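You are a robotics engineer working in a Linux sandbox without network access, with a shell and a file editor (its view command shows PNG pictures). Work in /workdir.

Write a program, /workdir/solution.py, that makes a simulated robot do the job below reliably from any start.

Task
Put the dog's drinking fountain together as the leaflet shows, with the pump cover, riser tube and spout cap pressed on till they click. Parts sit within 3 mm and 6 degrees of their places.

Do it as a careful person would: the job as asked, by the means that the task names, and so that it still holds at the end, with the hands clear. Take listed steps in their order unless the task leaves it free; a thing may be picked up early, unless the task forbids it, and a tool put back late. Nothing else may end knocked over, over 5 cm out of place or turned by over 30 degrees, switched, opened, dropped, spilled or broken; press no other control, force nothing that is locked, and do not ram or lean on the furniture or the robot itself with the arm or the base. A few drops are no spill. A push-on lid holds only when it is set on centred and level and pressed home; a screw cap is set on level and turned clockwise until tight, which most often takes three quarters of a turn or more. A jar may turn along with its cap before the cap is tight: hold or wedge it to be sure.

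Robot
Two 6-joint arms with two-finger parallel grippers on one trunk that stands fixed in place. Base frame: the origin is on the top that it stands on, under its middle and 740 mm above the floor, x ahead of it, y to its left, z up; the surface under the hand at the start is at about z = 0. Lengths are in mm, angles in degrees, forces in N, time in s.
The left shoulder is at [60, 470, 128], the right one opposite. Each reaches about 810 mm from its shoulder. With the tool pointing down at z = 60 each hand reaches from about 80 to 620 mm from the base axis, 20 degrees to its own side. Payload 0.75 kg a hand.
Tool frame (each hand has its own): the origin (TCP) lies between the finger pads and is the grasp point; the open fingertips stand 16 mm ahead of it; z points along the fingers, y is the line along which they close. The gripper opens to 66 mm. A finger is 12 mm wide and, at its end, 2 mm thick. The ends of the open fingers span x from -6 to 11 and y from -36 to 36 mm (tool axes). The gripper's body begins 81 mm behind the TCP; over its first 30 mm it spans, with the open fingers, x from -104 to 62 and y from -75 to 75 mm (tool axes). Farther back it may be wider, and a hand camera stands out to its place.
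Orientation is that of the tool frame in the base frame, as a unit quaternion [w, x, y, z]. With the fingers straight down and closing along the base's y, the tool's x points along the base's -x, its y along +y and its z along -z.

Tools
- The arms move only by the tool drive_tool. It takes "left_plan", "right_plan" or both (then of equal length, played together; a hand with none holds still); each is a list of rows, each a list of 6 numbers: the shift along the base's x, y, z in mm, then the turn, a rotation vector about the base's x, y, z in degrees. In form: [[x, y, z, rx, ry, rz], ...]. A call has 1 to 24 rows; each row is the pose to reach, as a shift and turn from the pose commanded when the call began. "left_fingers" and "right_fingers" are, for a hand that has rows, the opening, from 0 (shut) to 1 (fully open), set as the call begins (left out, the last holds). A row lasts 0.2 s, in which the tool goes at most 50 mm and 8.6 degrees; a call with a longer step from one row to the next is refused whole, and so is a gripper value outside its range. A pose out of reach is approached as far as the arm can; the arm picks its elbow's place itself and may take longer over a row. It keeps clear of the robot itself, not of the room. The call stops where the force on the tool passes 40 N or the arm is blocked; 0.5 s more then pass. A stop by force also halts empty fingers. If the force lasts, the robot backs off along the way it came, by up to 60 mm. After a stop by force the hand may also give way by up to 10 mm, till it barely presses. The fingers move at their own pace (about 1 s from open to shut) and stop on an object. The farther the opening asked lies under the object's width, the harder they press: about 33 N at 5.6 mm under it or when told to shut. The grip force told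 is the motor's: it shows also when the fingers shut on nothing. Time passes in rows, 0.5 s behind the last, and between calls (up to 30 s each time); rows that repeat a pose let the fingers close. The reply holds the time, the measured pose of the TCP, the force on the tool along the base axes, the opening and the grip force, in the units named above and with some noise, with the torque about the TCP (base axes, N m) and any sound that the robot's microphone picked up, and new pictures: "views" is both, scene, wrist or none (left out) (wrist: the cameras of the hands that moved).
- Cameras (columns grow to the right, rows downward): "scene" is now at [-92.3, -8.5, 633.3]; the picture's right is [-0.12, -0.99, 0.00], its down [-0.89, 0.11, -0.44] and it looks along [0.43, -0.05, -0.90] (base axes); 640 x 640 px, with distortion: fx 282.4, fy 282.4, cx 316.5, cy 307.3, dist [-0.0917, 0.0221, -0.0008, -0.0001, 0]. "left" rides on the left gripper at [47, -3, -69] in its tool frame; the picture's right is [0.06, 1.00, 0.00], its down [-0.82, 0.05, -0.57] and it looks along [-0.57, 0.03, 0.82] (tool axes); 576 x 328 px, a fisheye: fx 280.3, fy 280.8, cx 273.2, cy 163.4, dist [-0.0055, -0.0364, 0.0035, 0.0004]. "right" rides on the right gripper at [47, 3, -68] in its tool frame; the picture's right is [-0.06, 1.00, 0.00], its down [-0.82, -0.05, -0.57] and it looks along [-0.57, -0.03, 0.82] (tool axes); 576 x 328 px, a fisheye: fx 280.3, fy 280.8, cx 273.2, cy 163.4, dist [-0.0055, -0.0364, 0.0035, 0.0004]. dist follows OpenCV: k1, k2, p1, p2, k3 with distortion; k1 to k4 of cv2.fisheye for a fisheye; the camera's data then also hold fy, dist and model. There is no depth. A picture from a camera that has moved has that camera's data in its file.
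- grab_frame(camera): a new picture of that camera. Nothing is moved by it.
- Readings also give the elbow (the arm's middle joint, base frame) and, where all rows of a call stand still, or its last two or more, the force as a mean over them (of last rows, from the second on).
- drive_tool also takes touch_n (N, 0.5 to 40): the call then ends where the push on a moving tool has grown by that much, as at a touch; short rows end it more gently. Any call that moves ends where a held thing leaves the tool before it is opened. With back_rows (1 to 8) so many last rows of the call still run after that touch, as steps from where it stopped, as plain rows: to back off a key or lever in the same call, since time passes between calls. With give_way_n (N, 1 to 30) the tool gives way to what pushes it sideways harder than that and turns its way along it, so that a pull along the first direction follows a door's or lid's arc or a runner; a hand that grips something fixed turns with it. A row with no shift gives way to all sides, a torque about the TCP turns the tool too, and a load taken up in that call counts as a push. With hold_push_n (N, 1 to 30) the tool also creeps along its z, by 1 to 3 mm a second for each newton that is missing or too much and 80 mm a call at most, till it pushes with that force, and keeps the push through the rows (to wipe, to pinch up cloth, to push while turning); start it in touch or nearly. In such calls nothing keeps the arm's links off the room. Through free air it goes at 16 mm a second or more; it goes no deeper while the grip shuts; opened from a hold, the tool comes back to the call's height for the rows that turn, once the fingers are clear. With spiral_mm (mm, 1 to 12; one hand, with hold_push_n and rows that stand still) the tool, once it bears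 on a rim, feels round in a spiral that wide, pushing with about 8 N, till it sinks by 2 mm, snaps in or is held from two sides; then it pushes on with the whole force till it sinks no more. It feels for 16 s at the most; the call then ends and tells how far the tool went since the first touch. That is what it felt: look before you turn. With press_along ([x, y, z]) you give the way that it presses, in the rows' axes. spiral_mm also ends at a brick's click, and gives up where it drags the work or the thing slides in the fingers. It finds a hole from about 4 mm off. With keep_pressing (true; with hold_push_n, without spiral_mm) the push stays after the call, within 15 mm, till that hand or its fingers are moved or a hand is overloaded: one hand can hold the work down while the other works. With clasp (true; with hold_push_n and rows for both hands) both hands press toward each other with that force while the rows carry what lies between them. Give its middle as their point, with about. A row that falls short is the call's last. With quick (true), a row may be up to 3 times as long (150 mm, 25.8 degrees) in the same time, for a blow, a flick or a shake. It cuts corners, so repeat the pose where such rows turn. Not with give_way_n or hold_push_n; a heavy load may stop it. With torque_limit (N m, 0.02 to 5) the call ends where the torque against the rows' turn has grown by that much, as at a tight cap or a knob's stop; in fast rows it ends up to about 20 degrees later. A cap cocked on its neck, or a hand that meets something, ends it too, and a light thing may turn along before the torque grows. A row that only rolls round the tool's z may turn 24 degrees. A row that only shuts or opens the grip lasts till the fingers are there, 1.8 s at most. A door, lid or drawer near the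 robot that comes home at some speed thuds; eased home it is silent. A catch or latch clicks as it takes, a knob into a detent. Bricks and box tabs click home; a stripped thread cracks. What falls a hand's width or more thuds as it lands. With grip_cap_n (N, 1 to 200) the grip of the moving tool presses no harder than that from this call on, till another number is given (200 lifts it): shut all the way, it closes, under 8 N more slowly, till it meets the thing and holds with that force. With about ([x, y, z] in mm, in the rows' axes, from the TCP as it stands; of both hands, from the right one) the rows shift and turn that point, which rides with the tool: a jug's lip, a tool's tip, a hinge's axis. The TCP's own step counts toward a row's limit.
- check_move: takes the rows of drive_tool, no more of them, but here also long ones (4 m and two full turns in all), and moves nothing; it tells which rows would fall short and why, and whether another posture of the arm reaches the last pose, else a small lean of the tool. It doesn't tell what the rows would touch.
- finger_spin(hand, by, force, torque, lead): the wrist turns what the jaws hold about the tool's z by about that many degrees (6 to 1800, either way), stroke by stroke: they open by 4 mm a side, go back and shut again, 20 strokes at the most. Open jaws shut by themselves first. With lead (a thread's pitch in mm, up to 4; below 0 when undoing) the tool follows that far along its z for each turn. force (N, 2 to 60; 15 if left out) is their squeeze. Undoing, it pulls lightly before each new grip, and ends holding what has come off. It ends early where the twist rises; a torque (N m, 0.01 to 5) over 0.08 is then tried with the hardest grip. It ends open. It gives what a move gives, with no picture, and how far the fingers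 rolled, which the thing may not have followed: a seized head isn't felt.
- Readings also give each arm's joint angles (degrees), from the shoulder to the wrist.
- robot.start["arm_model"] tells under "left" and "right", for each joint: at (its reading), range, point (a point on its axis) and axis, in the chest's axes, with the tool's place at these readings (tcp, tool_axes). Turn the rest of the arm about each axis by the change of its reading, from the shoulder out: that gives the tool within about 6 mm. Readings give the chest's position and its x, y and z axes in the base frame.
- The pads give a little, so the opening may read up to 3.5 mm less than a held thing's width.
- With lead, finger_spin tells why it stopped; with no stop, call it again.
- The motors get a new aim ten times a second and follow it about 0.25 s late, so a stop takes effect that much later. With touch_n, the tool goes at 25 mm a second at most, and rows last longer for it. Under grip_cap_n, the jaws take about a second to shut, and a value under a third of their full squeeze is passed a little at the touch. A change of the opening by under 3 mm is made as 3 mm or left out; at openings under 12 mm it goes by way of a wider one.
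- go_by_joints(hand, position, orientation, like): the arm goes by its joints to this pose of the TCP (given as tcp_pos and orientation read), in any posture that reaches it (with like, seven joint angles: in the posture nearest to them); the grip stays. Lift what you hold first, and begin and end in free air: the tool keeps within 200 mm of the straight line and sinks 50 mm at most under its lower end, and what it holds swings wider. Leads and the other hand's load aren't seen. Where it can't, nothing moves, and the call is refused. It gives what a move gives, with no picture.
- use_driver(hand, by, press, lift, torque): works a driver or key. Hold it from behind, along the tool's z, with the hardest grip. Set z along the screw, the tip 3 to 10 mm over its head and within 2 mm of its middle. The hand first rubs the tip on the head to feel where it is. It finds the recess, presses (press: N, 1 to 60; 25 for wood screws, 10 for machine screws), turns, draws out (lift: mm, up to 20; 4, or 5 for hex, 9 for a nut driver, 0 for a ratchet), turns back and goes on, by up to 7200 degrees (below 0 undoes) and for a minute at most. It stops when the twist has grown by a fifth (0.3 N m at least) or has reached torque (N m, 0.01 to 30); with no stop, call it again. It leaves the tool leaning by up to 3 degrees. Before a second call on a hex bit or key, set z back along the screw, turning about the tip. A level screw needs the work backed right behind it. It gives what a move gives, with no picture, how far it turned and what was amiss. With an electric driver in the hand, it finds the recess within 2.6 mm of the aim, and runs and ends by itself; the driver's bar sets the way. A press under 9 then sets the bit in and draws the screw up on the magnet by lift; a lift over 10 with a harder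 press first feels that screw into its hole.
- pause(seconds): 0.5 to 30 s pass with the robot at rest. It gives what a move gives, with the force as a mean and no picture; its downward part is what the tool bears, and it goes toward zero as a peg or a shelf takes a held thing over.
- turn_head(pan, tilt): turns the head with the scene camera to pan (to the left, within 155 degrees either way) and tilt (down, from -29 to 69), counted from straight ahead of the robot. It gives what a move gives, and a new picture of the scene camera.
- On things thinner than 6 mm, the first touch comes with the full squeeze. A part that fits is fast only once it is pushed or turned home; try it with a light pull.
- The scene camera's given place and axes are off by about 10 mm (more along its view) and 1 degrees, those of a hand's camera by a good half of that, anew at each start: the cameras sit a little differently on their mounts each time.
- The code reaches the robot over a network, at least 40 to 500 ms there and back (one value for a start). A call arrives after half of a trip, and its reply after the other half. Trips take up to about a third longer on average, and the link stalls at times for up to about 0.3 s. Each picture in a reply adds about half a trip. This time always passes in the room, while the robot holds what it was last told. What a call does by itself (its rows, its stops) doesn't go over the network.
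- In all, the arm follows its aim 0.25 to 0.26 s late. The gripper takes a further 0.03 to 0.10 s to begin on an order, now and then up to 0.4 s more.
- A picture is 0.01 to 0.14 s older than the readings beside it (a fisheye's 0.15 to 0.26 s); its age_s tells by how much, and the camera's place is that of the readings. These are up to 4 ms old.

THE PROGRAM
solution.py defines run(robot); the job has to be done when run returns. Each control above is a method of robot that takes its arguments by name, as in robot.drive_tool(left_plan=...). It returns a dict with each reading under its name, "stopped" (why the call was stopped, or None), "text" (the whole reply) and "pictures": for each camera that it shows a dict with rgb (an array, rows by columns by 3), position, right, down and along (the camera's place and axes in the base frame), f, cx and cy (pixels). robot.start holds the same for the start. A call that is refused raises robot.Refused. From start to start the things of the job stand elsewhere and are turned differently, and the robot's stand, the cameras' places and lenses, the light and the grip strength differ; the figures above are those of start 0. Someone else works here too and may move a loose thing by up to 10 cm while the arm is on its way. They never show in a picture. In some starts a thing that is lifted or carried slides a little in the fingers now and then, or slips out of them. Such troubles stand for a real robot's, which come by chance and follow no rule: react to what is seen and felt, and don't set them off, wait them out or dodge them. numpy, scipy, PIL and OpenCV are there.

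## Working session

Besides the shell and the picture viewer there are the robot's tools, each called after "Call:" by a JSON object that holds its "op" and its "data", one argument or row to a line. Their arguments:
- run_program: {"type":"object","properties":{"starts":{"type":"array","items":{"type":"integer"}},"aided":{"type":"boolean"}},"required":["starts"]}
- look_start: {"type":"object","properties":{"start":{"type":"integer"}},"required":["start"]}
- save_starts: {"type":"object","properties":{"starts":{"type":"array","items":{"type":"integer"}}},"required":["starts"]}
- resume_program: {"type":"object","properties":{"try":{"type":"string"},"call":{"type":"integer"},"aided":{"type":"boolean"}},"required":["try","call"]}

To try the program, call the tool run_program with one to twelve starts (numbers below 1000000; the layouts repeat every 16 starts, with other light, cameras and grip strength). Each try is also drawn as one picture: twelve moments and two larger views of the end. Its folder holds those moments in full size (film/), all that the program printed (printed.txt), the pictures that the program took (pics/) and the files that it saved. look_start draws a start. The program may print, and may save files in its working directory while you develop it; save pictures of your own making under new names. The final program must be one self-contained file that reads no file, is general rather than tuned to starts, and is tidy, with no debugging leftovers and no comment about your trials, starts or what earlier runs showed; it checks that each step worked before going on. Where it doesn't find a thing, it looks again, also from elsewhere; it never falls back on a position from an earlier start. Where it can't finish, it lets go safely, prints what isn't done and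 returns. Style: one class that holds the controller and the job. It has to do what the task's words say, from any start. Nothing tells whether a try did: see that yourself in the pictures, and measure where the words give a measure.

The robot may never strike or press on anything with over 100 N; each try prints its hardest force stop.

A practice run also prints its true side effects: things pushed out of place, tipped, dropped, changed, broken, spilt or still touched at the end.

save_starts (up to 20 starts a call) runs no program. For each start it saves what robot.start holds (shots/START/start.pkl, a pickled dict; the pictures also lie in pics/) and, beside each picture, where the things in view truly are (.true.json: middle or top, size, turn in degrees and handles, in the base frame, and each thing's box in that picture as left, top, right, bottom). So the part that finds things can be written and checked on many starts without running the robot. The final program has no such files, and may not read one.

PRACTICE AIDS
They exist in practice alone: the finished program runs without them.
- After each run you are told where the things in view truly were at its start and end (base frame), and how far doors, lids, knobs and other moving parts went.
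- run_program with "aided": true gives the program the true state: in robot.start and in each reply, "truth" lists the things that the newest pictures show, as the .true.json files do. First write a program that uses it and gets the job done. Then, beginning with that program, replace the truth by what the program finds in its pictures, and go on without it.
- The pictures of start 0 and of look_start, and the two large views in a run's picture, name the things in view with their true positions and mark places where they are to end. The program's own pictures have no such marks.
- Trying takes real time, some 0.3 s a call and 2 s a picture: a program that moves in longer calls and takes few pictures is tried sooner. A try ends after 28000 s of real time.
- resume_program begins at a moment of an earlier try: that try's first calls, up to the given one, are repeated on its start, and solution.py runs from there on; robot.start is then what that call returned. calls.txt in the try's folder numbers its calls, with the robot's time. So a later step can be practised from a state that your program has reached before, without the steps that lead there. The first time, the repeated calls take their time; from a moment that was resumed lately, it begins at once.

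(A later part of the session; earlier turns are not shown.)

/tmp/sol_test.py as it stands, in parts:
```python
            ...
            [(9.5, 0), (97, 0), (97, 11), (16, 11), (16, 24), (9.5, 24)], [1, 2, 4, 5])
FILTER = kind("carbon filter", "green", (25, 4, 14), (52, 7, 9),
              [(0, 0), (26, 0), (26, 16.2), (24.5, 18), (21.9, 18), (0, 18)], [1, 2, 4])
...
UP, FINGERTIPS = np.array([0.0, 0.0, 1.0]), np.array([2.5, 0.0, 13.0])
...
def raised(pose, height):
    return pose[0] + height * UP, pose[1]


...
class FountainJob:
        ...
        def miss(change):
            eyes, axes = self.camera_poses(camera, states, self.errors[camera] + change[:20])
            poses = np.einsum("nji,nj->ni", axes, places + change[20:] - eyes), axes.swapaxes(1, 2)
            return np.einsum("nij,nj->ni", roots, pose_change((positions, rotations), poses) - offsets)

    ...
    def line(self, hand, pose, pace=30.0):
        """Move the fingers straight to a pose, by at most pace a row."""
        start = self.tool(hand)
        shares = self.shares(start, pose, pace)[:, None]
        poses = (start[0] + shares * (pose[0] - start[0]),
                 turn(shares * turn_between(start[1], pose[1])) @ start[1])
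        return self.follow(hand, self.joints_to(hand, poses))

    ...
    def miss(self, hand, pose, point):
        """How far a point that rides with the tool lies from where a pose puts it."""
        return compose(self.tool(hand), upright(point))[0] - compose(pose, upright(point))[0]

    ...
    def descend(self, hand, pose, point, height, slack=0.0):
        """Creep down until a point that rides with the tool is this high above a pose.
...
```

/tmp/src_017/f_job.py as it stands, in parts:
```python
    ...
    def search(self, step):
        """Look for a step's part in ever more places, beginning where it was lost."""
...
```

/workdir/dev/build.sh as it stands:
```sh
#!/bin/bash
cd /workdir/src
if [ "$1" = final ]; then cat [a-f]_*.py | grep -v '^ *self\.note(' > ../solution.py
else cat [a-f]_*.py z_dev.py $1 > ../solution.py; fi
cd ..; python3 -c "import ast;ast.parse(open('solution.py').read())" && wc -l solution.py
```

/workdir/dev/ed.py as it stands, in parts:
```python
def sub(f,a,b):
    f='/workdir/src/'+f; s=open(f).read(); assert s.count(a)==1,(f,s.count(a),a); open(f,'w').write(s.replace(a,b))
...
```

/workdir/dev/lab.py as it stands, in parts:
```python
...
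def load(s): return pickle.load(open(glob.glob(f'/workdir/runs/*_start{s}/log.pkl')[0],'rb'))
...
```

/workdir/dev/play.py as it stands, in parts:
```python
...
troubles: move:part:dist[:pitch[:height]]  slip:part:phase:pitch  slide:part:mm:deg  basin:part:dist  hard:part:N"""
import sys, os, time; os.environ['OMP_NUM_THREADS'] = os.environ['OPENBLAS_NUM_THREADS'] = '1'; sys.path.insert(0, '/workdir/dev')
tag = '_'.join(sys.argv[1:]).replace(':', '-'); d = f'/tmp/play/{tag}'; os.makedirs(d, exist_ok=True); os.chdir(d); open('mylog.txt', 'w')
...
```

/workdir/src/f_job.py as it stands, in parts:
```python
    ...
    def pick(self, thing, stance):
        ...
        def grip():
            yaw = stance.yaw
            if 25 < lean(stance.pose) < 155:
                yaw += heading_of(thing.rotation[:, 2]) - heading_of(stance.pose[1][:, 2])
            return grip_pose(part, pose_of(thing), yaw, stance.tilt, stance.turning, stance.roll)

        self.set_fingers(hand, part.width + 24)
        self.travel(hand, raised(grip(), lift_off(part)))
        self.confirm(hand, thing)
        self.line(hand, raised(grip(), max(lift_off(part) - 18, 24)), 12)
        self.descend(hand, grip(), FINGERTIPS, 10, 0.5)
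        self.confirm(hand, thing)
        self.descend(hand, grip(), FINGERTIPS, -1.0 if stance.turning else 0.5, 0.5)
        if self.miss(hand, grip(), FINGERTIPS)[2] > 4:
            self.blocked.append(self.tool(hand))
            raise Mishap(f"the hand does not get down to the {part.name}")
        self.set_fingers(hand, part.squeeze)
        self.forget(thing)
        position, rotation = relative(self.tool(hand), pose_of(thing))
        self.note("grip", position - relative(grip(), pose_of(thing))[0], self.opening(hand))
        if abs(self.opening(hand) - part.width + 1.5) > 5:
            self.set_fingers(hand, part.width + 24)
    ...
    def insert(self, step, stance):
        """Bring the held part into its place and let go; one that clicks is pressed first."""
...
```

```bash
cd /workdir; cat runs/019_start84/mylog.txt | cut -c1-210 | sed -n '/state [0-9]* filter tray/,$p'; echo; sed -n '1,/impeller/p' runs/019_start82/mylog.txt | cut -c1-210
```

```text
[377] state 377 filter tray
[377] plan filter tray left tilts 20.0 20.0 yaws 330 290 roll 0.0 cost 3.33 
[394] grip [-0.1  2.2 -1.6] 31.0
[406] aimed [-0.4 -0.3 66.8] true [-1. -1. 66.  0.] Fz 3.4 true-est [-0.3 -0.4 -1.8]
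[424] down [-0.1  0.   0.7] true [0. 0. 0. 0.] Fz 1.0
[424] rests [-0.1  0.   0.7] true [0. 0. 0. 0.] Fz 1.0
[428] placed filter tray [-0.   2.1  1.6] lean 0.58 sup 0.8 col 0.63 true [0. 1. 0. 0.]
[428] state 428 carbon filter
[436] pocket 59.75 347.98 180.0 1.4
[436] plan carbon filter right tilts 5.0 5.0 yaws 70 65 roll 0.0 cost 4.7 
[450] grip [-1.8  0.2 -4.5] 49.8
[461] aimed [-0.1 -0.5 11.1] true [-0.6 -0.6 11.   0. ] Fz 4.5 true-est [-0.4 -0.1 -0.4]
[464] down [0.4 0.4 7.4] true [0.4 0.4 7.  0. ] Fz 15.9
[466] down [0.5 0.6 7.4] true [0.4 0.4 7.  0. ] Fz 19.1
[467] down [0.6 0.7 7.4] true [0.4 0.4 7.  0. ] Fz 19.5
[475] aimed [-1.4 -1.4  7.6] true [-1.6 -1.6  7.   1. ] Fz 4.4 true-est [-0.1 -0.2 -0.9]
[477] down [-0.8 -0.   7.2] true [-0.6 -0.6  7.   0. ] Fz 14.6
[479] down [-0.7 -0.   7.2] true [-0.6 -0.6  7.   0. ] Fz 17.3
[481] down [-0.7  0.   7.2] true [-0.6  0.4  7.   0. ] Fz 19.7
[488] aimed [0.6 0.8 9.5] true [0.4 1.4 9.  1. ] Fz 3.4 true-est [-0.3  0.1 -0.8]
[490] down [0.7 2.1 7.2] true [0.4 2.4 7.  0. ] Fz 15.3
[492] down [0.7 2.3 7.1] true [0.4 2.4 6.  0. ] Fz 17.5
[493] down [0.8 2.4 7.1] true [0.4 2.4 6.  0. ] Fz 15.3
[502] aimed [-1.4  0.1  8.5] true [-1.6  0.4  8.   1. ] Fz 2.2 true-est [-0.4 -0.1 -0.9]
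[505] down [-0.9  0.8  7.5] true [-1.6  0.4  7.   0. ] Fz 18.0
[506] down [-0.9  0.8  7.5] true [-1.6  0.4  7.   0. ] Fz 17.0
[507] down [-0.8  0.8  7.5] true [-1.6  0.4  7.   0. ] Fz 16.0
[515] aimed [ 1.  -1.   9.1] true [ 1.4 -0.6  8.   1. ] Fz 2.7 true-est [-0.1  0.  -1.1]
[517] down [ 1.6 -0.3  7.8] true [ 1.4 -0.6  7.   0. ] Fz 15.4
[519] down [ 1.7 -0.2  7.8] true [ 1.4 -1.6  7.   0. ] Fz 18.1
[520] down [ 1.7 -0.1  7.9] true [ 1.4 -1.6  7.   0. ] Fz 18.3
[520] MISHAP the carbon filter does not go in
[555] pocket 58.75 360.0 200.0 0.98
[555] plan carbon filter left tilts 15.0 15.0 yaws 230 240 roll 0.0 cost 7.37 
[573] grip [-0.3  0.5 -0.6] 50.2
[575] route gap 20.12 corners 3 [array([  70.9, -125.7,  132.2]), array([185.7, -51.5, 252.6]), array([296.4, -50.3, 174.9])]
[585] aimed [-0.2  0.3  8.7] true [-0.5 -0.6  8.   1. ] Fz 2.0 true-est [ 0.2 -1.1 -0.8]
[586] down [-0.7  1.   3.3] true [-0.5  0.4  3.   1. ] Fz 1.2
[586] rests [-0.7  1.   3.3] true [-0.5  0.4  3.   1. ] Fz 1.2
[590] placed carbon filter [-0.4  1.7  0.2] lean 0.92 sup 0.86 col 0.5 true [-1.4  0.2 -0.   0. ]
[590] state 590 carbon filter
[596] pocket 238.0 200.0 6.72 0.81
[596] plan carbon filter right tilts 0.0 0.0 yaws 340 60 roll 0.0 cost 0.74 
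[609] grip [-1.   0.8  0.1] 49.9
[619] aimed [-0.2  0.4  9. ] true [-0.6 -0.   8.   0. ] Fz 4.1 true-est [-0.6 -0.4 -0.7]
[620] down [-0.4  0.1  2.9] true [-0.6 -0.   2.   0. ] Fz 4.2
[620] rests [-0.4  0.1  2.9] true [-0.6 -0.   2.   0. ] Fz 4.2
[624] placed carbon filter [-0.2 -0.9  0.4] lean 1.99 sup 0.88 col 0.5 true [-0.4 -1.  -0.   0. ]
[624] state 624 steel lid
[624] plan steel lid right tilts 0.0 0.0 yaws 0 60 roll 0.0 cost 0.0 
[638] grip [-0.5 -0.5  0. ] 41.0
[651] aimed [-0.4  0.2 40.6] true [ 0.   0.  38.7  0. ] Fz 1.7 true-est [ 0.1  0.2 -1.8]
[658] down [ 0.8 -0.2  0.7] true [ 1.   0.  -0.3  0. ] Fz 10.2
[658] rests [ 0.8 -0.2  0.7] true [ 1.   0.  -0.3  0. ] Fz 10.2
[662] placed steel lid [ 0.7 -0.2  1.2] lean 0.27 sup 0.85 col 0.95 true [ 1.   0.  -0.3  0. ]
[662] state 662 spout cap
[662] plan spout cap left tilts 0.0 0.0 yaws 295 265 roll 0.0 cost 0.05 relay [136.  80.   0.] lean 0
[679] grip [ 0.2 -0.3 -0.1] 36.7
[698] plan spout cap right tilts 0.0 0.0 yaws 80 60 roll 0.0 cost 0.0 
[714] grip [-1.8 -0.5 -0.8] 36.7
[725] aimed [ 0.4 -0.1 15.2] true [ 0. -1. 15.  0.] Fz 1.9 true-est [-0.1 -0.8 -0.1]
[731] down [0.6 0.3 1.1] true [0. 0. 1. 0.] Fz 9.7
[732] press 8.0 [-0.1 -0.  -0. ] [ 0.2 -0.  -0. ] [3.7, 7.1, 13.0]
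[733] press 12.0 [-0.1 -0.3 -0.1] [ 0.2 -0.1 -0. ] [3.6, 6.9, 16.4]
[734] press 16.0 [-0.4 -0.7 -0.1] [0.3 0.  0.1] [0.2, -0.3, 20.0]
[735] press 20.0 [-0.3 -0.7 -0.3] [ 0.2 -0.   0.1] [2.2, 5.0, 27.0]
[736]   !! drive_tool {'heard': 'snap'}
[736] press 24.0 [-0.3 -0.6 -1.2] [ 0.2 -0.   0.1] [-1.5, -1.5, 27.5]
[737] rests [ 0.2 -0.2  0.1] true [ 0. -1.  0.  1.] Fz 1.0
[741] placed spout cap [ 0.2 -0.3  1.3] lean 0.97 sup 0.79 col 0.91 true [0. 0. 0. 0.]
[744] cpu 56.73 time 1242.8

[29] state 29 pump
[29] plan pump right tilts 0.0 0.0 yaws 80 50 roll 0.0 cost 0.0 
[39] grip [-1.3 -0.2  0.9] 38.9
[41] load sup 0.63 chi 12.51 SLID [ -4.9  -0.5 -12.1] [1.7 0.7]
[49] MISHAP the pump has slid in the fingers
[66] inspect [152.1 -13.6   0. ] pump mid [152.2 -12.9  22. ] lean 0.0 head 0.0 true [152.7 -11.8   0.    0. ] [((22.0), 0, 0), ((13.5), 180, 0), ((10.4), 141, -75), ((9.7), 141, -60), ((8.5), 141, -45)]
[66] plan pump right tilts 0.0 0.0 yaws 80 50 roll 0.0 cost 0.0 
[84] grip [-0.  -0.1 -0.8] 38.9
[98] aimed [ 0.2 -0.2 12.3] true [1.  1.  8.3 0. ] Fz 2.9 true-est [ 1.   0.9 -3.5]
[100] down [ 0.1 -0.2 10.5] true [1.  1.  7.3 0. ] Fz 17.2
[103] down [-1.  -0.7  3.6] true [0.  0.  0.3 0. ] Fz 17.9
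[103] rests [-1.  -0.7  3.6] true [0.  0.  0.3 0. ] Fz 17.9
[107] placed pump [-0.2 -1.2  0.3] lean 0.85 sup 0.62 col 0.88 true [0.  0.  0.3 0. ]
[107] state 107 impeller
```

```bash
cd /workdir; for r in runs/019_*; do echo "== $r"; grep "placed\|tips\|MISHAP\|SLID\|unseen\|UNSEEN\|stopped\|relay" $r/mylog.txt | grep -v "placed.*true \[ *-\?[01]\.[0-9]* *-\?[01]\.[0-9]* *-\?0\.[0-9]* *0\. *\]" | cut -c1-170; done
```

```text
== runs/019_start82
[41] load sup 0.63 chi 12.51 SLID [ -4.9  -0.5 -12.1] [1.7 0.7]
[49] MISHAP the pump has slid in the fingers
[107] plan impeller left tilts 35.0 35.0 yaws 320 280 roll 0.0 cost 5.84 relay [168. -80.   0.] lean 0
[196] tips [-0.8 -0.3  1.8] 10.9
[199] plan pump cover left tilts 0.0 0.0 yaws 330 290 roll 0.0 cost 0.06 relay [200.  64.   0.] lean 0
[277] plan foam sleeve left tilts 10.0 10.0 yaws 300 280 roll 0.0 cost 1.67 relay [152. -48.   0.] lean 0
[328]   !! drive_tool {'stopped': 'stopped in row 2 (right hand): the held thing left the tool; the commanded pose is now the measured one', 'stopped in row 2 (right hand
[394] plan filter tray left tilts 0.0 0.0 yaws 325 285 roll 0.0 cost 0.0 relay [168. -16.   0.] lean 0
== runs/019_start83
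[69] plan impeller left tilts 0.0 0.0 yaws 290 280 roll 0.0 cost 0.0 relay [136.  64.   0.] lean 0
[154] tips [-0.3  0.7  1.1] 11.6
[219]   !! drive_tool {'stopped': 'stopped in row 2 (left hand): the held thing left the tool; the commanded pose is now the measured one', 'stopped in row 2 (left hand)'
[237]   !! drive_tool {'stopped': 'stopped in row 1 (left hand): the held thing left the tool; the commanded pose is now the measured one', 'stopped in row 1 (left hand)'
[478] plan spout cap left tilts 0.0 0.0 yaws 330 280 roll 0.0 cost 0.13 relay [136.  64.   0.] lean 0
== runs/019_start84
[33] observe pump UNSEEN
[33] MISHAP the pump is not where it was
[97] plan impeller left tilts 0.0 0.0 yaws 305 280 roll 0.0 cost 0.0 relay [136.  48.   0.] lean 0
[178] tips [-0.3  0.8  0.8] 14.3
[181] plan pump cover left tilts 15.0 15.0 yaws 275 275 roll 0.0 cost 2.66 relay [120.  64.   0.] lean 0
[262] plan foam sleeve left tilts 0.0 0.0 yaws 310 275 roll 0.0 cost 0.51 relay [104.  96.   0.] lean 0
[309]   !! drive_tool {'stopped': 'stopped in row 2 (right hand): the held thing left the tool; the commanded pose is now the measured one', 'stopped in row 2 (right hand
[520] MISHAP the carbon filter does not go in
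[662] plan spout cap left tilts 0.0 0.0 yaws 295 265 roll 0.0 cost 0.05 relay [136.  80.   0.] lean 0
== runs/019_start85
[109] tips [ 0.1 -0.3  0.6] 7.0
[112] plan pump cover left tilts 0.0 0.0 yaws 305 275 roll 0.0 cost 0.01 relay [136.  80.   0.] lean 0
[207]   !! drive_tool {'stopped': 'stopped in row 2 (right hand): the held thing left the tool; the commanded pose is now the measured one', 'stopped in row 2 (right hand
[231] placed foam sleeve UNSEEN col 0.73 true [-2. -1. 30. 12.]
[245] tips [-1.1 -1.  -0.4] 2.5
[460] plan spout cap left tilts 0.0 0.0 yaws 270 275 roll 0.0 cost 0.01 relay [136.  80.   0.] lean 0
== runs/019_start87
[65] plan impeller left tilts 0.0 0.0 yaws 290 260 roll 0.0 cost 0.17 relay [104.  80.   0.] lean 0
[150] tips [-0.   1.2  0.9] 12.4
[220]   !! drive_tool {'stopped': 'stopped in row 2 (right hand): the held thing left the tool; the commanded pose is now the measured one', 'stopped in row 2 (right hand
[245] placed foam sleeve [ 2.4  2.3 -4.2] lean 4.25 sup 0.5 col 0.25 true [ 1.  2. 30.  9.]
[259] tips [0.1 0.  0.5] 6.6
[323]   !! drive_tool {'stopped': 'stopped in row 6 (left hand): the held thing left the tool; the commanded pose is now the measured one', 'stopped in row 6 (left hand)'
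[323] MISHAP the filter tray slipped out of the fingers
[494] plan spout cap left tilts 0.0 0.0 yaws 275 270 roll 0.0 cost 0.04 relay [136.  64.   0.] lean 0
== runs/019_start91
[121] tips [-0.   0.   0.4] 9.9
[156] load sup 0.8 chi 2.81 SLID [ 1.1  0.1 -6.4] [-2.3  0.3]
[159] load sup 0.8 chi 2.81 SLID [ 1.1  0.1 -6.5] [-2.3  0.1]
[188]   !! drive_tool {'stopped': 'stopped in row 2 (left hand): the held thing left the tool; the commanded pose is now the measured one', 'stopped in row 2 (left hand)'
[281] load sup 0.94 chi 0.99 SLID [-0.3  0.1 -4.8] [ 0.1 -0.1]
[412] load sup 0.8 chi 1.6 SLID [-0.3 -0.  -5.8] [0.6 0.4]
== runs/019_start93
[30] plan pump left tilts 0.0 0.0 yaws 290 280 roll 0.0 cost 0.0 relay [136.  80.   0.] lean 0
[95] plan impeller left tilts 0.0 0.0 yaws 310 280 roll 0.0 cost 0.0 relay [136.  64.   0.] lean 0
[181] tips [-0.  -0.   0.9] 9.0
[244]   !! drive_tool {'stopped': 'stopped in row 2 (left hand): the held thing left the tool; the commanded pose is now the measured one', 'stopped in row 2 (left hand)'
[373] plan carbon filter right tilts 25.0 25.0 yaws 105 5 roll 0.0 cost 16.41 relay [ 504. -432.    0.] lean 0
[516] plan spout cap left tilts 0.0 0.0 yaws 20 280 roll 0.0 cost 1.1 relay [136.  80.   0.] lean 0
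== runs/019_start96
[29] plan pump right tilts 10.0 10.0 yaws 140 95 roll -15.0 cost 17.19 relay [  40. -256.    0.] lean 0
[47] load sup 0.68 chi 20.14 SLID [ 0.4 -1.2  2.4] [-0.6  2.8]
[53] load sup 0.71 chi 21.12 SLID [ 0.3 -1.3  2.6] [-0.8  2.7]
[156] tips [-0.4  0.2  0.7] 6.7
[222]   !! drive_tool {'stopped': 'stopped in row 2 (left hand): the held thing left the tool; the commanded pose is now the measured one', 'stopped in row 2 (left hand)'
```

```bash
cd /workdir; grep -h "\] grip " runs/01[4-9]_*/mylog.txt | python3 -c "
import sys,re,numpy as np
d=np.array([[float(x) for x in re.search(r'grip \[(.*)\]',l).group(1).split()]+[float(l.split()[-1])] for l in sys.stdin])
print(len(d)); print(np.percentile(d[:,:3],[0,1,5,25,50,75,95,99,100],axis=0).round(1)); print(d[np.argsort(d[:,2])[:12]])
"; python3 - <<'EOF'
import pickle,numpy as np
np.set_printoptions(suppress=True,precision=1,linewidth=200)
S=pickle.load(open('/workdir/runs/019_start84/steps.pkl','rb'))
for s in S:
    if 436<=s[0]<=452: print(s)
start,calls=pickle.load(open('/workdir/runs/019_start84/log.pkl','rb'))
for n in range(440,453):
    c=calls[n-1]; print(n,{k:(np.array(v)[-1] if 'plan' in k else v) for k,v in c[1].items()},c[2]['right_tcp_pos'],c[2]['right_force'],c[2]['right_opening'],c[2]['right_joint angles'])
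EOF
```

```text
326
[[-6.  -5.4 -5.5]
 [-2.9 -2.  -4.5]
 [-2.1 -1.4 -2.9]
 [-1.  -0.6 -1.4]
 [-0.4 -0.1 -0.7]
 [ 0.2  0.4  0.1]
 [ 1.2  1.1  0.7]
 [ 2.8  1.5  1. ]
 [ 3.1  2.2  1.2]]
[[ 3.1  0.6 -5.5 39.3]
 [-1.7 -0.4 -4.8 55.6]
 [-2.2 -0.1 -4.7  0. ]
 [-1.8  0.2 -4.5 49.8]
 [-1.9 -0.7 -4.5 49.9]
 [-6.  -0.1 -4.3 22.5]
 [ 1.1  0.  -4.1 22.6]
 [-2.6  1.9 -4.   0. ]
 [ 0.4  1.  -3.9 16.8]
 [ 1.3  0.8 -3.8 16.9]
 [-0.2 -0.8 -3.7 49.9]
 [-0.6  0.7 -3.6 55.4]]
(436, 'observe', 'basin', False, (np.float64(0.966183574879227), 207, array([ 0.4,  0. , -1.7]), np.float64(0.25)))
(436, 'observe', 'filter tray', True, (np.float64(0.8701298701298701), 154, array([ 0.8, -0. ,  0.8]), np.float64(0.6216216216216216)))
(441, 'observe', 'carbon filter', False, (np.float64(0.8892508143322475), 307, array([-0.4, -0.7,  1.3]), np.float64(0.3958333333333333)))
(443, 'right', array([-1.2, -1.3, 15.5]), 2.3, np.float64(4.97521281685259))
(444, 'right', array([-0.8, -0.7, 11.8]), 2.4, np.float64(3.543835964558183))
(445, 'right', array([-0.9, -0.9,  9.7]), 1.3, np.float64(1.5))
(446, 'observe', 'carbon filter', False, (np.float64(0.9255014326647565), 349, array([-0.3, -0.3,  1.5]), np.float64(0.4375)))
(447, 'right', array([0.9, 1. , 6.5]), 2.9, np.float64(5.0))
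(448, 'right', array([1.1, 0.9, 2.6]), 3.6, np.float64(3.871727934530736))
(449, 'right', array([-0.4, -1.4, -3.4]), 1.7, np.float64(1.5))
440 {'right_plan': array([ -0.3,  -1.3, -33.1,  -0.3,   0.2,   0.3])} [430.7, -12.0, 58.2] [2.7, 3.3, 4.0] 65.8 [51.7, 50.9, 0.0, 41.7, -1.9, 81.9, -20.0]
441 {'right_plan': array([0., 0., 0., 0., 0., 0.]), 'views': 'wrist'} [430.6, -12.1, 57.8] [1.6, 2.8, 4.0] 65.8 [51.7, 50.9, 0.0, 41.8, -1.9, 81.9, -20.0]
442 {'right_plan': array([  0. ,  -1. , -15.9,  -0.1,  -0.1,   0.3])} [429.5, -14.1, 38.6] [3.8, 5.6, 3.9] 65.8 [51.7, 50.9, 0.0, 45.5, -2.0, 78.4, -20.3]
443 {'right_plan': array([ 0.8,  0.8, -5. ,  0. , -0. ,  0. ])} [429.7, -14.0, 36.4] [-6.3, -7.2, 2.3] 65.8 [51.6, 51.2, 0.0, 45.5, -2.0, 78.2, -20.4]
444 {'right_plan': array([ 0.6,  0.7, -3.6,  0. , -0. ,  0. ])} [430.1, -13.4, 32.7] [-6.3, -8.1, 2.4] 65.8 [51.6, 51.5, 0.0, 45.5, -2.0, 77.9, -20.4]
445 {'right_plan': array([ 0.3,  0.3, -1.5,  0. , -0. , -0. ])} [430.1, -13.5, 30.6] [-8.7, -11.2, 1.3] 65.8 [51.6, 51.8, 0.0, 45.4, -2.0, 77.8, -20.4]
446 {'right_plan': array([0., 0., 0., 0., 0., 0.]), 'views': 'wrist'} [430.2, -13.5, 30.6] [-8.0, -10.7, 0.6] 65.8 [51.6, 51.8, 0.0, 45.4, -2.0, 77.8, -20.4]
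447 {'right_plan': array([ 0.2,  0.3, -5. ,  0.1, -0.1,  0. ])} [431.6, -11.6, 27.7] [1.3, 1.9, 2.9] 65.8 [51.6, 52.0, 0.0, 45.5, -2.0, 76.9, -20.5]
448 {'right_plan': array([-0.5, -0.6, -3.9,  0. ,  0. ,  0. ])} [431.8, -11.8, 23.8] [1.4, 1.9, 3.6] 65.8 [51.6, 52.0, 0.0, 46.2, -2.0, 76.0, -20.5]
449 {'right_plan': array([-0.6, -0.5, -1.5, -0.1,  0. , -0. ])} [430.4, -14.0, 17.8] [4.0, 5.7, 1.7] 65.8 [51.5, 52.0, 0.0, 47.3, -2.0, 75.5, -20.5]
450 {'right_plan': array([0., 0., 0., 0., 0., 0.]), 'right_fingers': 0.0} [430.4, -14.1, 16.6] [9.2, 11.6, 5.8] 49.8 [51.5, 51.9, 0.0, 47.9, -1.8, 74.8, -20.5]
451 {'right_plan': array([ 1.2,  1.4, 39.8,  1.1, -0.9, -0.2])} [430.2, -15.1, 38.0] [1.2, 3.4, -6.9] 49.8 [51.5, 51.3, 0.0, 44.8, -1.8, 79.1, -20.6]
452 {'right_plan': array([0., 0., 0., 0., 0., 0.]), 'views': 'wrist'} [430.1, -14.8, 38.8] [2.5, 3.1, -7.0] 49.8 [51.5, 51.3, 0.0, 44.8, -1.8, 79.1, -20.6]
```

```bash
cd /workdir; cat > /tmp/e4.py <<'EOF'
import sys; sys.path.insert(0,'/workdir/dev')
from ed import *
sub('f_job.py','''        self.descend(hand, grip(), FINGERTIPS, -1.0 if stance.turning else 0.5, 0.5)
''','''        height = -1.0 if stance.turning else 0.5
        self.descend(hand, grip(), FINGERTIPS, height, 0.5)
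        # A joint that sticks and then gives can drop the hand too far.
        if self.miss(hand, grip(), FINGERTIPS)[2] < height - 3:
            self.line(hand, raised(grip(), 10), 10)
            self.descend(hand, grip(), FINGERTIPS, height + 1, 0.5)
''')
sub('a_kit.py','(25, 4, 14), (52, 7, 9),','(25, 4, 14), (52, 7.5, 9),')
EOF
python3 /tmp/e4.py; dev/build.sh; cp solution.py /tmp/sol_test.py; head -2 /tmp/jobs.txt | SOL=/tmp/sol_test.py xargs -P2 -L1 python3 dev/play.py | cut -c1-200; for r in runs/019_*; do grep "aimed\|rests" $r/mylog.txt | cut -c1-140 | awk -v r=$r '{print substr(r,15),$0}'; done | grep rests | python3 -c "
import sys,re,numpy as np
for l in sys.stdin:
    t=[float(x) for x in re.search(r'true \[(.*?)\]',l).group(1).split()]
    if np.hypot(t[0],t[1])>1.9 or t[3]>3: print(l.strip())
"
```

```text
2008 solution.py
0_1: calls 510 wall 42 unfitted [] unused []
  
  The fountain is put together.
5_2: calls 539 wall 44 unfitted [] unused []
  
  The fountain is put together.
82 [349] rests [-0.3  0.6 33.5] true [-1.  1. 34.  8.] Fz 6.6
82 [390] rests [1.  1.  0.1] true [2. 1. 0. 1.] Fz 2.1
84 [329] rests [ 0.3  1.  37.4] true [ 1.  2. 28.  7.] Fz 15.1
85 [227] rests [-0.3  0.6 35.4] true [-2. -2. 31. 13.] Fz 6.4
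85 [375] rests [-0.8 -1.8  3.1] true [-1.5 -1.5  2.   0. ] Fz 4.9
87 [241] rests [ 0.4  1.1 35.6] true [ 1.  2. 32. 11.] Fz 7.0
87 [300] rests [ 0.1 -0.1  1. ] true [1. 2. 0. 1.] Fz -0.7
91 [169] rests [0.  0.9 2. ] true [1.  2.  0.3 2. ] Fz 0.9
91 [206] rests [ 0.3 -0.2 35.7] true [ 0.  0. 36.  5.] Fz 5.0
91 [388] rests [0.8 0.9 6.3] true [1.6 1.1 6.  0. ] Fz 16.6
96 [245] rests [ 0.3 -0.2 35.3] true [ 1. -1. 32.  7.] Fz 5.2
```

View /workdir/runs/019_start82/film.png

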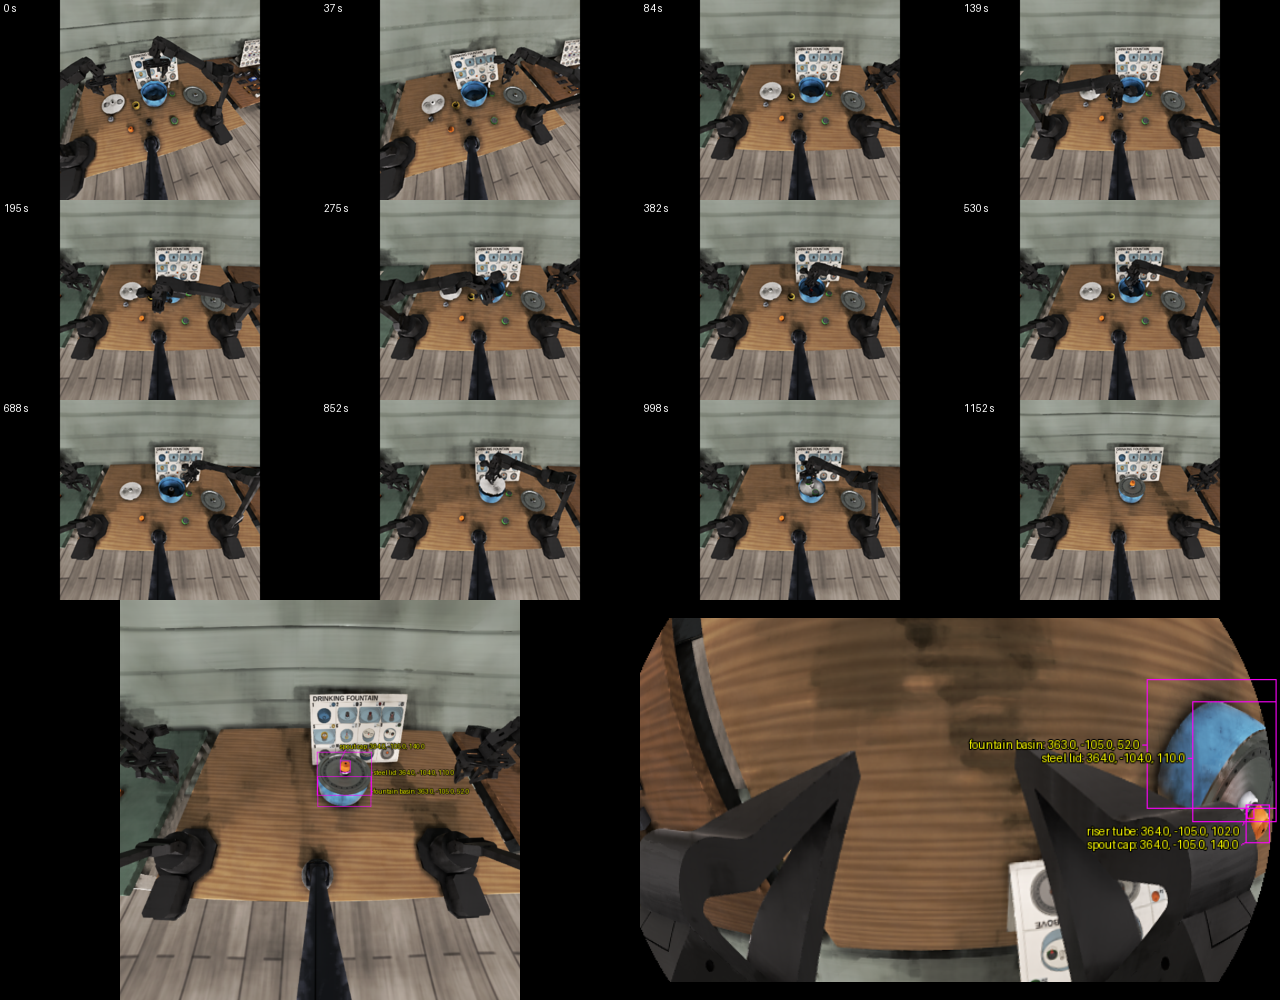

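```bash
cd /workdir; dev/build.sh final; awk '{ if (length($0)>m) m=length($0) } END {print m}' solution.py; python3 -m pyflakes solution.py 2>&1 | head; grep -n "note\|open(\|pickle\|truth\|trial\|start [0-9]" solution.py | head; sed -n '/    # ---- looking for things/,$p' solution.py
```

```text
1877 solution.py
108
python3.13: No module named pyflakes
    # ---- looking for things

    def survey(self):
        """Take pictures of the whole table with both hands and the head."""
        shots = []
        for hand in HANDS:
            for numbers in SURVEY + [PARKING]:
                if self.things:
                    self.travel(hand, station(hand, *numbers))
                else:
                    self.swing(hand, station(hand, *numbers))
                if numbers is not PARKING:
                    shots.append(self.look(hand))
            self.parked[hand] = True
        return shots + [self.overview()]

    def map_table(self):
        shots = [self.shot(hand, self.robot.start) for hand in HANDS]
        for _ in range(2):
            shots += self.survey()
            self.build_map(shots)
            if self.find_all(BASIN):
                return
        raise Mishap("the basin is nowhere to be seen")

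    def look_from_above(self):
        self.park(*HANDS)
        return [self.overview(pan, 60.0) for pan in (25.0, -25.0)]

    def inspect(self, step, place, reach):
        """Look closely for a step's part near a place, resting in any way, or at its seat."""
        part, seat = step.part, self.seat_of(step)
        place = np.r_[place[:2], self.ground(place)]
        shots = self.look_at(place + 15 * UP, 180 + part.radius * part.wide, count=2)
        if not shots:
            return None
        poses = self.likely_rests(shots, part, place, reach)
        poses = poses[:10] + [pose for pose in poses[10:] if lean(pose) % 180 < 1]
        if aside(seat - place) < reach:
            poses += [upright(seat + share * step.depth * UP) for share in (0, 0.5, 1)]
        thing = self.identify(shots, part, poses)
        # The riser's ends look alike, so it is taken to point the way it did before.
        if thing and part is RISER and thing.rotation[:, 2] @ (self.lost[1][:, 2] if self.lost else UP) < 0:
            thing.position, thing.rotation = reversed_pose(part, pose_of(thing))
        self.recent += shots
        return thing

    def hiding_places(self, part):
        """Where to look for a part and how far around: a quick round and a thorough one."""
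        basin, tried, self.recent = self.find_all(BASIN)[0].position, [], []

        def hinted(look_round):
            self.recent += look_round()
            for place, _ in self.candidates(self.recent, part, 3):
                if all(aside(place - other) > 20 for other in tried):
                    tried.append(place)
                    yield place, 50

        first = [(self.lost[0], 50)] if self.lost else []
        if self.lost and aside(self.lost[0] - basin) < BASIN.radius + 40:
            first.append((basin, 84))
        last = [(thing.position, 84) for thing in self.things if thing.part.wide and not thing.seated]
        return chain(first, hinted(self.look_from_above)), chain(hinted(self.survey), last)

    def find(self, step):
        """The loose part for a step: the one that came on the map last, unless one is lost."""
        found = [thing for thing in self.find_all(step.part) if not thing.seated]
        if found and self.lost is None:
            return found[-1]
        found = []
        for places, enough in zip(self.hiding_places(step.part), (SURE / 2, 0)):
            for place, reach in places:
                found += filter(None, [self.inspect(step, place, reach)])
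                if found and found[-1].merit > SURE:
                    break
            best = max(found, key=lambda thing: thing.merit, default=None)
            if best and best.merit > enough:
                self.things, self.lost = self.things + [best], None
                return best
        raise Mishap(f"the {step.part.name} is nowhere to be seen")

    def give_up_on(self, thing, trouble, missed=False):
        """Take a thing off the map, to be looked for anew; a place where it was missed is doubted."""
        self.forget(thing)
        self.lost = pose_of(thing)
        self.missed += [extent(thing)] * missed
        raise Mishap(f"the {thing.part.name} {trouble}")

    def check_fountain(self, shot):
        """Refine the fountain's place by a picture; it must be there if the picture should show it."""
        found = [self.observe(shot, thing) for thing in self.wide_parts() if self.shows(shot, thing)]
        if found and not any(found):
            raise Mishap("the basin is not where it was")

    def trace_fountain(self):
        """Where the head sees the basin, by its rim and its blue wall."""
        self.park(*HANDS)
        shot, basin, shifts = self.overview(), self.find_all(BASIN)[0], level_shifts(150, 2.5)
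        eye = self.eye(shot)
        wall = spin(2, np.arange(0, 360, 10))[:, :, 0] * 102.5 + 52 * UP
        wall = basin.position + wall[~hidden(RIM.profile, wall, eye[0] - basin.position)]
        blue = sample(shot.colours["blue"], project(shot.lens, (wall + shifts[:, None] - eye[0]) @ eye[1]))
        merit = outline_merit(shot, RIM, relative(eye, pose_of(basin)), [], shifts @ eye[1], 2.5)
        merit *= 1 + blue.mean(1) / 255
        return basin.position + shifts[merit.argmax()]

    def view_fountain(self):
        """Measure the fountain from above with an empty hand.  Give the picture, if it shows it."""
        hands, top = [hand for hand in HANDS if not self.load[hand]], self.wide_parts()[-1]
        for shot in self.look_at(top.position * [1, 1, 0] + 90 * UP, 220, hands):
            found = [seen for reach in (5.0, 12.0, 20.0) if (seen := self.sight(shot, top, reach, 1.0))]
            best = max(found, key=lambda seen: seen.fit.support, default=None)
            if best and aside(best.level[0] - top.position) > 4:
                self.move(top, best.level[0])
            if sum(self.observe(shot, thing) for thing in self.wide_parts()):
                return shot
        return None

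    def locate_fountain(self):
        """A hand's picture of the fountain, which is followed with the head if it has been moved."""
        basin = self.find_all(BASIN)[0]
        known, shot = basin.position, self.view_fountain()
        if shot is None:
            self.move(basin, self.trace_fountain())
            shot = self.view_fountain()
        if shot is None:
            self.move(basin, known)
            raise Mishap("the basin is nowhere to be seen")
        return shot

    def seat_of(self, step):
        if step.part is FILTER:
            return (self.find_all(TRAY)[0].position + self.pocket) * [1, 1, 0] + step.seat * UP
        return self.find_all(BASIN)[0].position + step.seat * UP

    # ---- handling a part

    def measure_load(self, hand, shot):
        """Measure how the held part sits in the fingers: as it was gripped, unless it has slid."""
        load, mount = self.load[hand], self.mount[hand]
        screens, axes = self.screens(shot, load), np.eye(5)
        axes[:3, :3] = mount[1]
        firm, loose = [axes.T @ np.diag(np.array(spread) ** -2.0) @ axes
                       for spread in ([0.6, 0.3, 1.0, 0.5, 0.7], [2.5, 0.5, 5.0, 1.0, 5.0])]
        for reach in (4.0, 12.0, 24.0):
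            fit = fit_outline(shot, load.part, relative(mount, load.pose), screens, reach, loose, reach > 5)
            if fit and fit.support > 0.45 - 0.12 * load.part.rough:
                break
        else:
            if load.part.squeeze and not (fit and fit.colour > 0.3):
                self.lose(hand)
            return
        gripped = relative(mount, load.gripped)
        miss, weight = pose_change(gripped, fit.pose) + fit.offset, fit.root.T @ fit.root
        for trust in (firm, loose):
            change = np.linalg.solve(weight + trust, weight @ miss)
            if change @ trust @ miss < 20:
                break
        load.pose = compose(mount, changed(gripped, change))

    def has_slid(self, hand):
        """Whether the held part has slid too far in the fingers to be carried on like that."""
        load = self.load[hand]
        shift, turned = relative(load.gripped, load.pose)
        return (np.linalg.norm(shift + (turned[:, 2] - UP) * load.part.grip_height) > 7
                or self.opening(hand) < load.part.width - 6)

    def confirm(self, hand, thing):
        """Look at a thing under the hand; take it off the map if it isn't there any more."""
        shot = self.look(hand)
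        if self.shows(shot, thing) and not self.observe(shot, thing):
            self.give_up_on(thing, "is not where it was", missed=True)

    def pick(self, thing, stance):
        hand, part = stance.hand, thing.part

        def grip():
            yaw = stance.yaw
            if 25 < lean(stance.pose) < 155:
                yaw += heading_of(thing.rotation[:, 2]) - heading_of(stance.pose[1][:, 2])
            return grip_pose(part, pose_of(thing), yaw, stance.tilt, stance.turning, stance.roll)

        self.set_fingers(hand, part.width + 24)
        self.travel(hand, raised(grip(), lift_off(part)))
        self.confirm(hand, thing)
        self.line(hand, raised(grip(), max(lift_off(part) - 18, 24)), 12)
        self.descend(hand, grip(), FINGERTIPS, 10, 0.5)
        self.confirm(hand, thing)
        height = -1.0 if stance.turning else 0.5
        self.descend(hand, grip(), FINGERTIPS, height, 0.5)
        # A joint that sticks and then gives can drop the hand too far.
        if self.miss(hand, grip(), FINGERTIPS)[2] < height - 3:
            self.line(hand, raised(grip(), 10), 10)
            self.descend(hand, grip(), FINGERTIPS, height + 1, 0.5)
        if self.miss(hand, grip(), FINGERTIPS)[2] > 4:
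            self.blocked.append(self.tool(hand))
            raise Mishap(f"the hand does not get down to the {part.name}")
        self.set_fingers(hand, part.squeeze)
        self.forget(thing)
        position, rotation = relative(self.tool(hand), pose_of(thing))
        if abs(self.opening(hand) - part.width + 1.5) > 5:
            self.set_fingers(hand, part.width + 24)
            self.give_up_on(thing, "is not between the fingers", missed=True)
        pose = position * [1, 0, 1], spin(1, np.degrees(np.arctan2(rotation[0, 2], rotation[2, 2])))
        self.load[hand] = SimpleNamespace(part=part, pose=pose, gripped=pose)
        low = self.tool(hand)
        self.line(hand, raised(low, 25), 10)
        self.measure_load(hand, self.look(hand))
        if self.has_slid(hand):
            sunk = thing.position[2] - compose(low, self.load[hand].pose)[0][2]
            self.descend(hand, raised(low, sunk), FINGERTIPS, -1.0, 2.0)
            self.lost = self.release(hand)
            raise Mishap(f"the {part.name} has slid in the fingers")

    def holding_pose(self, stance, pose):
        """The tool pose that gives the held part this pose."""
        position, rotation = self.load[stance.hand].pose
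        tool = facing(stance.yaw, stance.tilt)
        axis, wanted = tool @ rotation[:, 2], pose[1][:, 2]
        tool = turn(unit(np.cross(axis, wanted)) * angle_between(axis, wanted)) @ tool
        return pose[0] - tool @ position, tool

    def release(self, hand):
        """Stop pushing, open the fingers and lift the hand clear.  Tell where the part was let go."""
        self.relax(hand)
        part, pose = self.load[hand].part, self.load_pose(hand)
        self.load[hand] = None
        for _ in range(4):
            if self.set_fingers(hand, part.width + 14):
                break
            self.line(hand, raised(self.tool(hand), 2))
        self.line(hand, raised(self.tool(hand), lift_off(part)), 15)
        return pose

    def put_down(self, stance):
        """Set the held part on the table.  Unless upright, it may roll and is looked for anew."""
        hand, load = stance.hand, self.load[stance.hand]
        self.travel(hand, raised(self.holding_pose(stance, stance.pose), 25))
        self.measure_load(hand, self.look(hand))
        self.descend(hand, self.holding_pose(stance, stance.pose), load.pose[0], -1.0, 2.0)
        pose = self.release(hand)
        if lean(stance.pose) < 1:
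            self.things.append(new_thing(load.part, upright(pose[0] * [1, 1, 0])))
            self.confirm(hand, self.things[-1])
        else:
            self.lost = pose

    def slide_in(self, hand, step, pose):
        """Lower the held part into its place.  Tell how far above its seat it stays."""
        foot = self.load[hand].pose[0]
        self.line(hand, raised(pose, step.depth + 18), 10)
        self.descend(hand, pose, foot, step.depth + 3)
        for _ in range(4):
            miss = self.miss(hand, pose, foot)
            if aside(miss) < 0.6 or miss[2] < step.depth:
                break
            self.nudge(hand, pose, foot, 0.5)
        self.descend(hand, pose, foot, step.stop, 0.3)
        caught = min(step.guided - 0.5, step.stop + 5.5)
        for _ in range(2):
            if self.miss(hand, pose, foot)[2] > caught and self.push(hand) > 7:
                self.wiggle(hand, foot)
                self.descend(hand, pose, foot, step.stop, 1.0)
        return self.miss(hand, pose, foot)[2]

    def insert(self, step, stance):
        """Bring the held part into its place and let go; one that clicks is pressed first."""
        hand, load = stance.hand, self.load[stance.hand]

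        def hover(height):
            self.travel(hand, raised(self.holding_pose(stance, upright(self.seat_of(step))), height))
            shot = self.look(hand)
            self.measure_load(hand, shot)
            self.check_fountain(shot)
            if self.has_slid(hand) or lean(relative(load.gripped, load.pose)) > 10:
                raise Mishap(f"the {load.part.name} has slid in the fingers")

        if entry_height(step) > step.depth + 40:
            hover(entry_height(step) + 4)
        for offset in ((0, 0, 0), (-1.5, 0, 0), (1.5, 0, 0), (0, 1.5, 0), (0, -1.5, 0)):
            hover(step.depth + 30)
            place = self.seat_of(step) + spin(2, stance.yaw) @ offset
            if self.slide_in(hand, step, self.holding_pose(stance, upright(place))) < step.guided:
                break
        else:
            self.blocked.append(self.tool(hand))
            raise Mishap(f"the {load.part.name} does not go in")
        if step.clicks:
            self.press(hand, load.pose[0], self.clicks_due(step))
        self.release(hand)

    def clicks_due(self, step):
        """How many push fits are home once this step is done."""
        return sum(other.clicks for other in STEPS[:self.done]) + step.clicks

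    def touch_top(self, step, stance):
        """Push on the top of a part in its place with the fingertips.  Tell how high it stands."""
        hand, (opening, height) = stance.hand, step.pad
        rotation, tips = facing(stance.yaw, stance.tilt), FINGERTIPS + [0, 0, 3]
        height += 4.7 * abs(np.sin(np.radians(stance.tilt)))
        pose = self.seat_of(step) + height * UP - rotation @ tips, rotation
        clear = raised(pose, max(step.depth, 16) + 12)
        self.travel(hand, clear)
        self.set_fingers(hand, opening)
        self.descend(hand, pose, tips, 0, 0.5)
        above = self.miss(hand, pose, tips)[2]
        if above < min(step.guided, 6) and step.clicks:
            self.press(hand, tips, self.clicks_due(step))
        self.line(hand, clear, 15)
        self.set_fingers(hand, 66)
        return above

    def looks_seated(self, hand, step, thing):
        """Whether the hand's camera shows a thing near its seat at all, and whether exactly in it."""
        shot = self.look(hand)
        self.check_fountain(shot)
        thing.position, thing.rotation = upright(self.seat_of(step))
        seen = self.sight(shot, thing, 5.0, 2.0, least_colour=0)
        colour = colour_share(shot, step.part, relative(self.eye(shot), pose_of(thing)),
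                              self.screens(shot, thing))
        if seen is None or (step.part.wide and colour < 0.2):
            return colour > 0.4 and not step.part.wide, False
        return True, (aside(seen.level[0] - thing.position) < 3 and lean(seen.pose) < 3
                      and abs(seen.pose[0][2] - thing.position[2]) < 2 and seen.fit.support > 0.6)

    def settle(self, step, stance, thing):
        """Push a thing that was let go at its seat home, if need be.  Tell whether it is home."""
        there, exact = self.looks_seated(stance.hand, step, thing)
        if step.clicks:
            for _ in range(2):
                if there and self.clicks < self.clicks_due(step):
                    self.touch_top(step, stance)
            return self.clicks >= self.clicks_due(step)
        if exact:
            return True
        # A part tips about the line between the fingers, so it is first pushed from across that line.
        across = self.seat_stances(step, stance.yaw + np.r_[-130:-49:5, 50:131:5]).values()
        across = [way for way in across if way.hand == stance.hand and way.cost < 12 and step.pad[0]]
        return any(self.touch_top(step, way) < 3 and self.looks_seated(way.hand, step, thing)[0]
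                   for way in sorted(across, key=lambda way: way.cost)[:1] + [stance])

    # ---- the job

    def fit_part(self, step):
        """Bring a step's part on by one carry.  Tell whether it is in its place now."""
        thing = self.find(step)
        if step.part is FILTER and not self.in_basin(thing.position):
            if not self.find_pocket(self.locate_fountain()):
                raise Mishap("no free pocket is to be seen in the tray")
        # A part that is seen in its place is only pushed, unless pushing has failed before.
        in_place = np.linalg.norm(thing.position - self.seat_of(step)) < 4 and lean(pose_of(thing)) < 6
        in_place = in_place and (not self.misfits or not (self.misfits[-1] or step.clicks))
        if in_place:
            stance = min(self.seat_stances(step).values(), key=lambda stance: stance.cost)
            self.travel(stance.hand, raised(grip_pose(step.part, stance.pose, stance.yaw, stance.tilt),
                                            lift_off(step.part)))
        else:
            plan = self.plan(thing, step)
            self.pick(thing, plan.pick)
            if plan.relay:
                self.put_down(plan.put)
                return False
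            self.insert(step, stance := plan.put)
            self.things.append(thing := new_thing(step.part, upright(self.seat_of(step))))
        if not self.settle(step, stance, thing):
            # A riser that fails to click twice running is taken to stand on its head.
            if self.misfits and step.part is RISER:
                thing.position, thing.rotation = reversed_pose(RISER, pose_of(thing))
            self.misfits.append(in_place)
            self.give_up_on(thing, "does not click" if step.clicks else "does not sit in its place")
        thing.seated, thing.expected = True, thing.position
        return True

    def empty_hands(self):
        """Put down on the table whatever is held."""
        for hand in HANDS:
            if load := self.load[hand]:
                self.measure_load(hand, self.look(hand))
                axis = load.pose[1][:, 2]
                angle = 5 * round(np.degrees(np.arctan2(-axis[0], -axis[2])) / 5) % 360
                held = {(hand, angle): SimpleNamespace(cost=0.0)}
                plan = self.relay(STEPS[self.done], held, self.tool(hand)[0], 30 < angle < 330)
                if not np.isfinite(plan.cost):
                    raise Mishap(f"there is no room to put the {load.part.name} down")
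                self.put_down(plan.put)

    def recover(self):
        """After a mishap: back off, find the fountain again, and empty the hands."""
        for hand in HANDS:
            if self.load[hand]:
                self.measure_load(hand, self.look(hand))
            if not self.parked[hand]:
                self.back_off(hand)
        self.locate_fountain()
        self.empty_hands()

    def do_step(self, step):
        troubled, self.missed, self.misfits = False, [], []
        for _ in range(ATTEMPTS):
            try:
                if troubled:
                    self.recover()
                troubled = False
                if self.fit_part(step):
                    return
            except (Mishap, self.robot.Refused, np.linalg.LinAlgError) as mishap:
                print(f"Trouble with the {step.part.name}: {mishap}.")
                troubled = True
        raise Mishap(f"the {step.part.name} could not be fitted")

    def withdraw(self):
        """Let go of whatever is held, as low as can be, and take the hands away."""
        try:
            self.empty_hands()
        except (Mishap, self.robot.Refused):
            for hand in HANDS:
                if self.load[hand]:
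                    self.descend(hand, raised(self.tool(hand), -self.tool(hand)[0][2]), FINGERTIPS, 0)
                    self.release(hand)
        self.park(*HANDS)

    def run(self):
        try:
            self.map_table()
            while self.done < len(STEPS):
                self.do_step(STEPS[self.done])
                self.done += 1
        except (Mishap, self.robot.Refused) as mishap:
            print(f"Giving up: {mishap}.")
        try:
            self.withdraw()
        except (Mishap, self.robot.Refused) as mishap:
            print(f"The hands are not clear: {mishap}.")
        left = [step.part.name for step in STEPS[self.done:]]
        print(f"Not fitted: {', '.join(left)}." if left else "The fountain is put together.")


def run(robot):
    FountainJob(robot).run()
```

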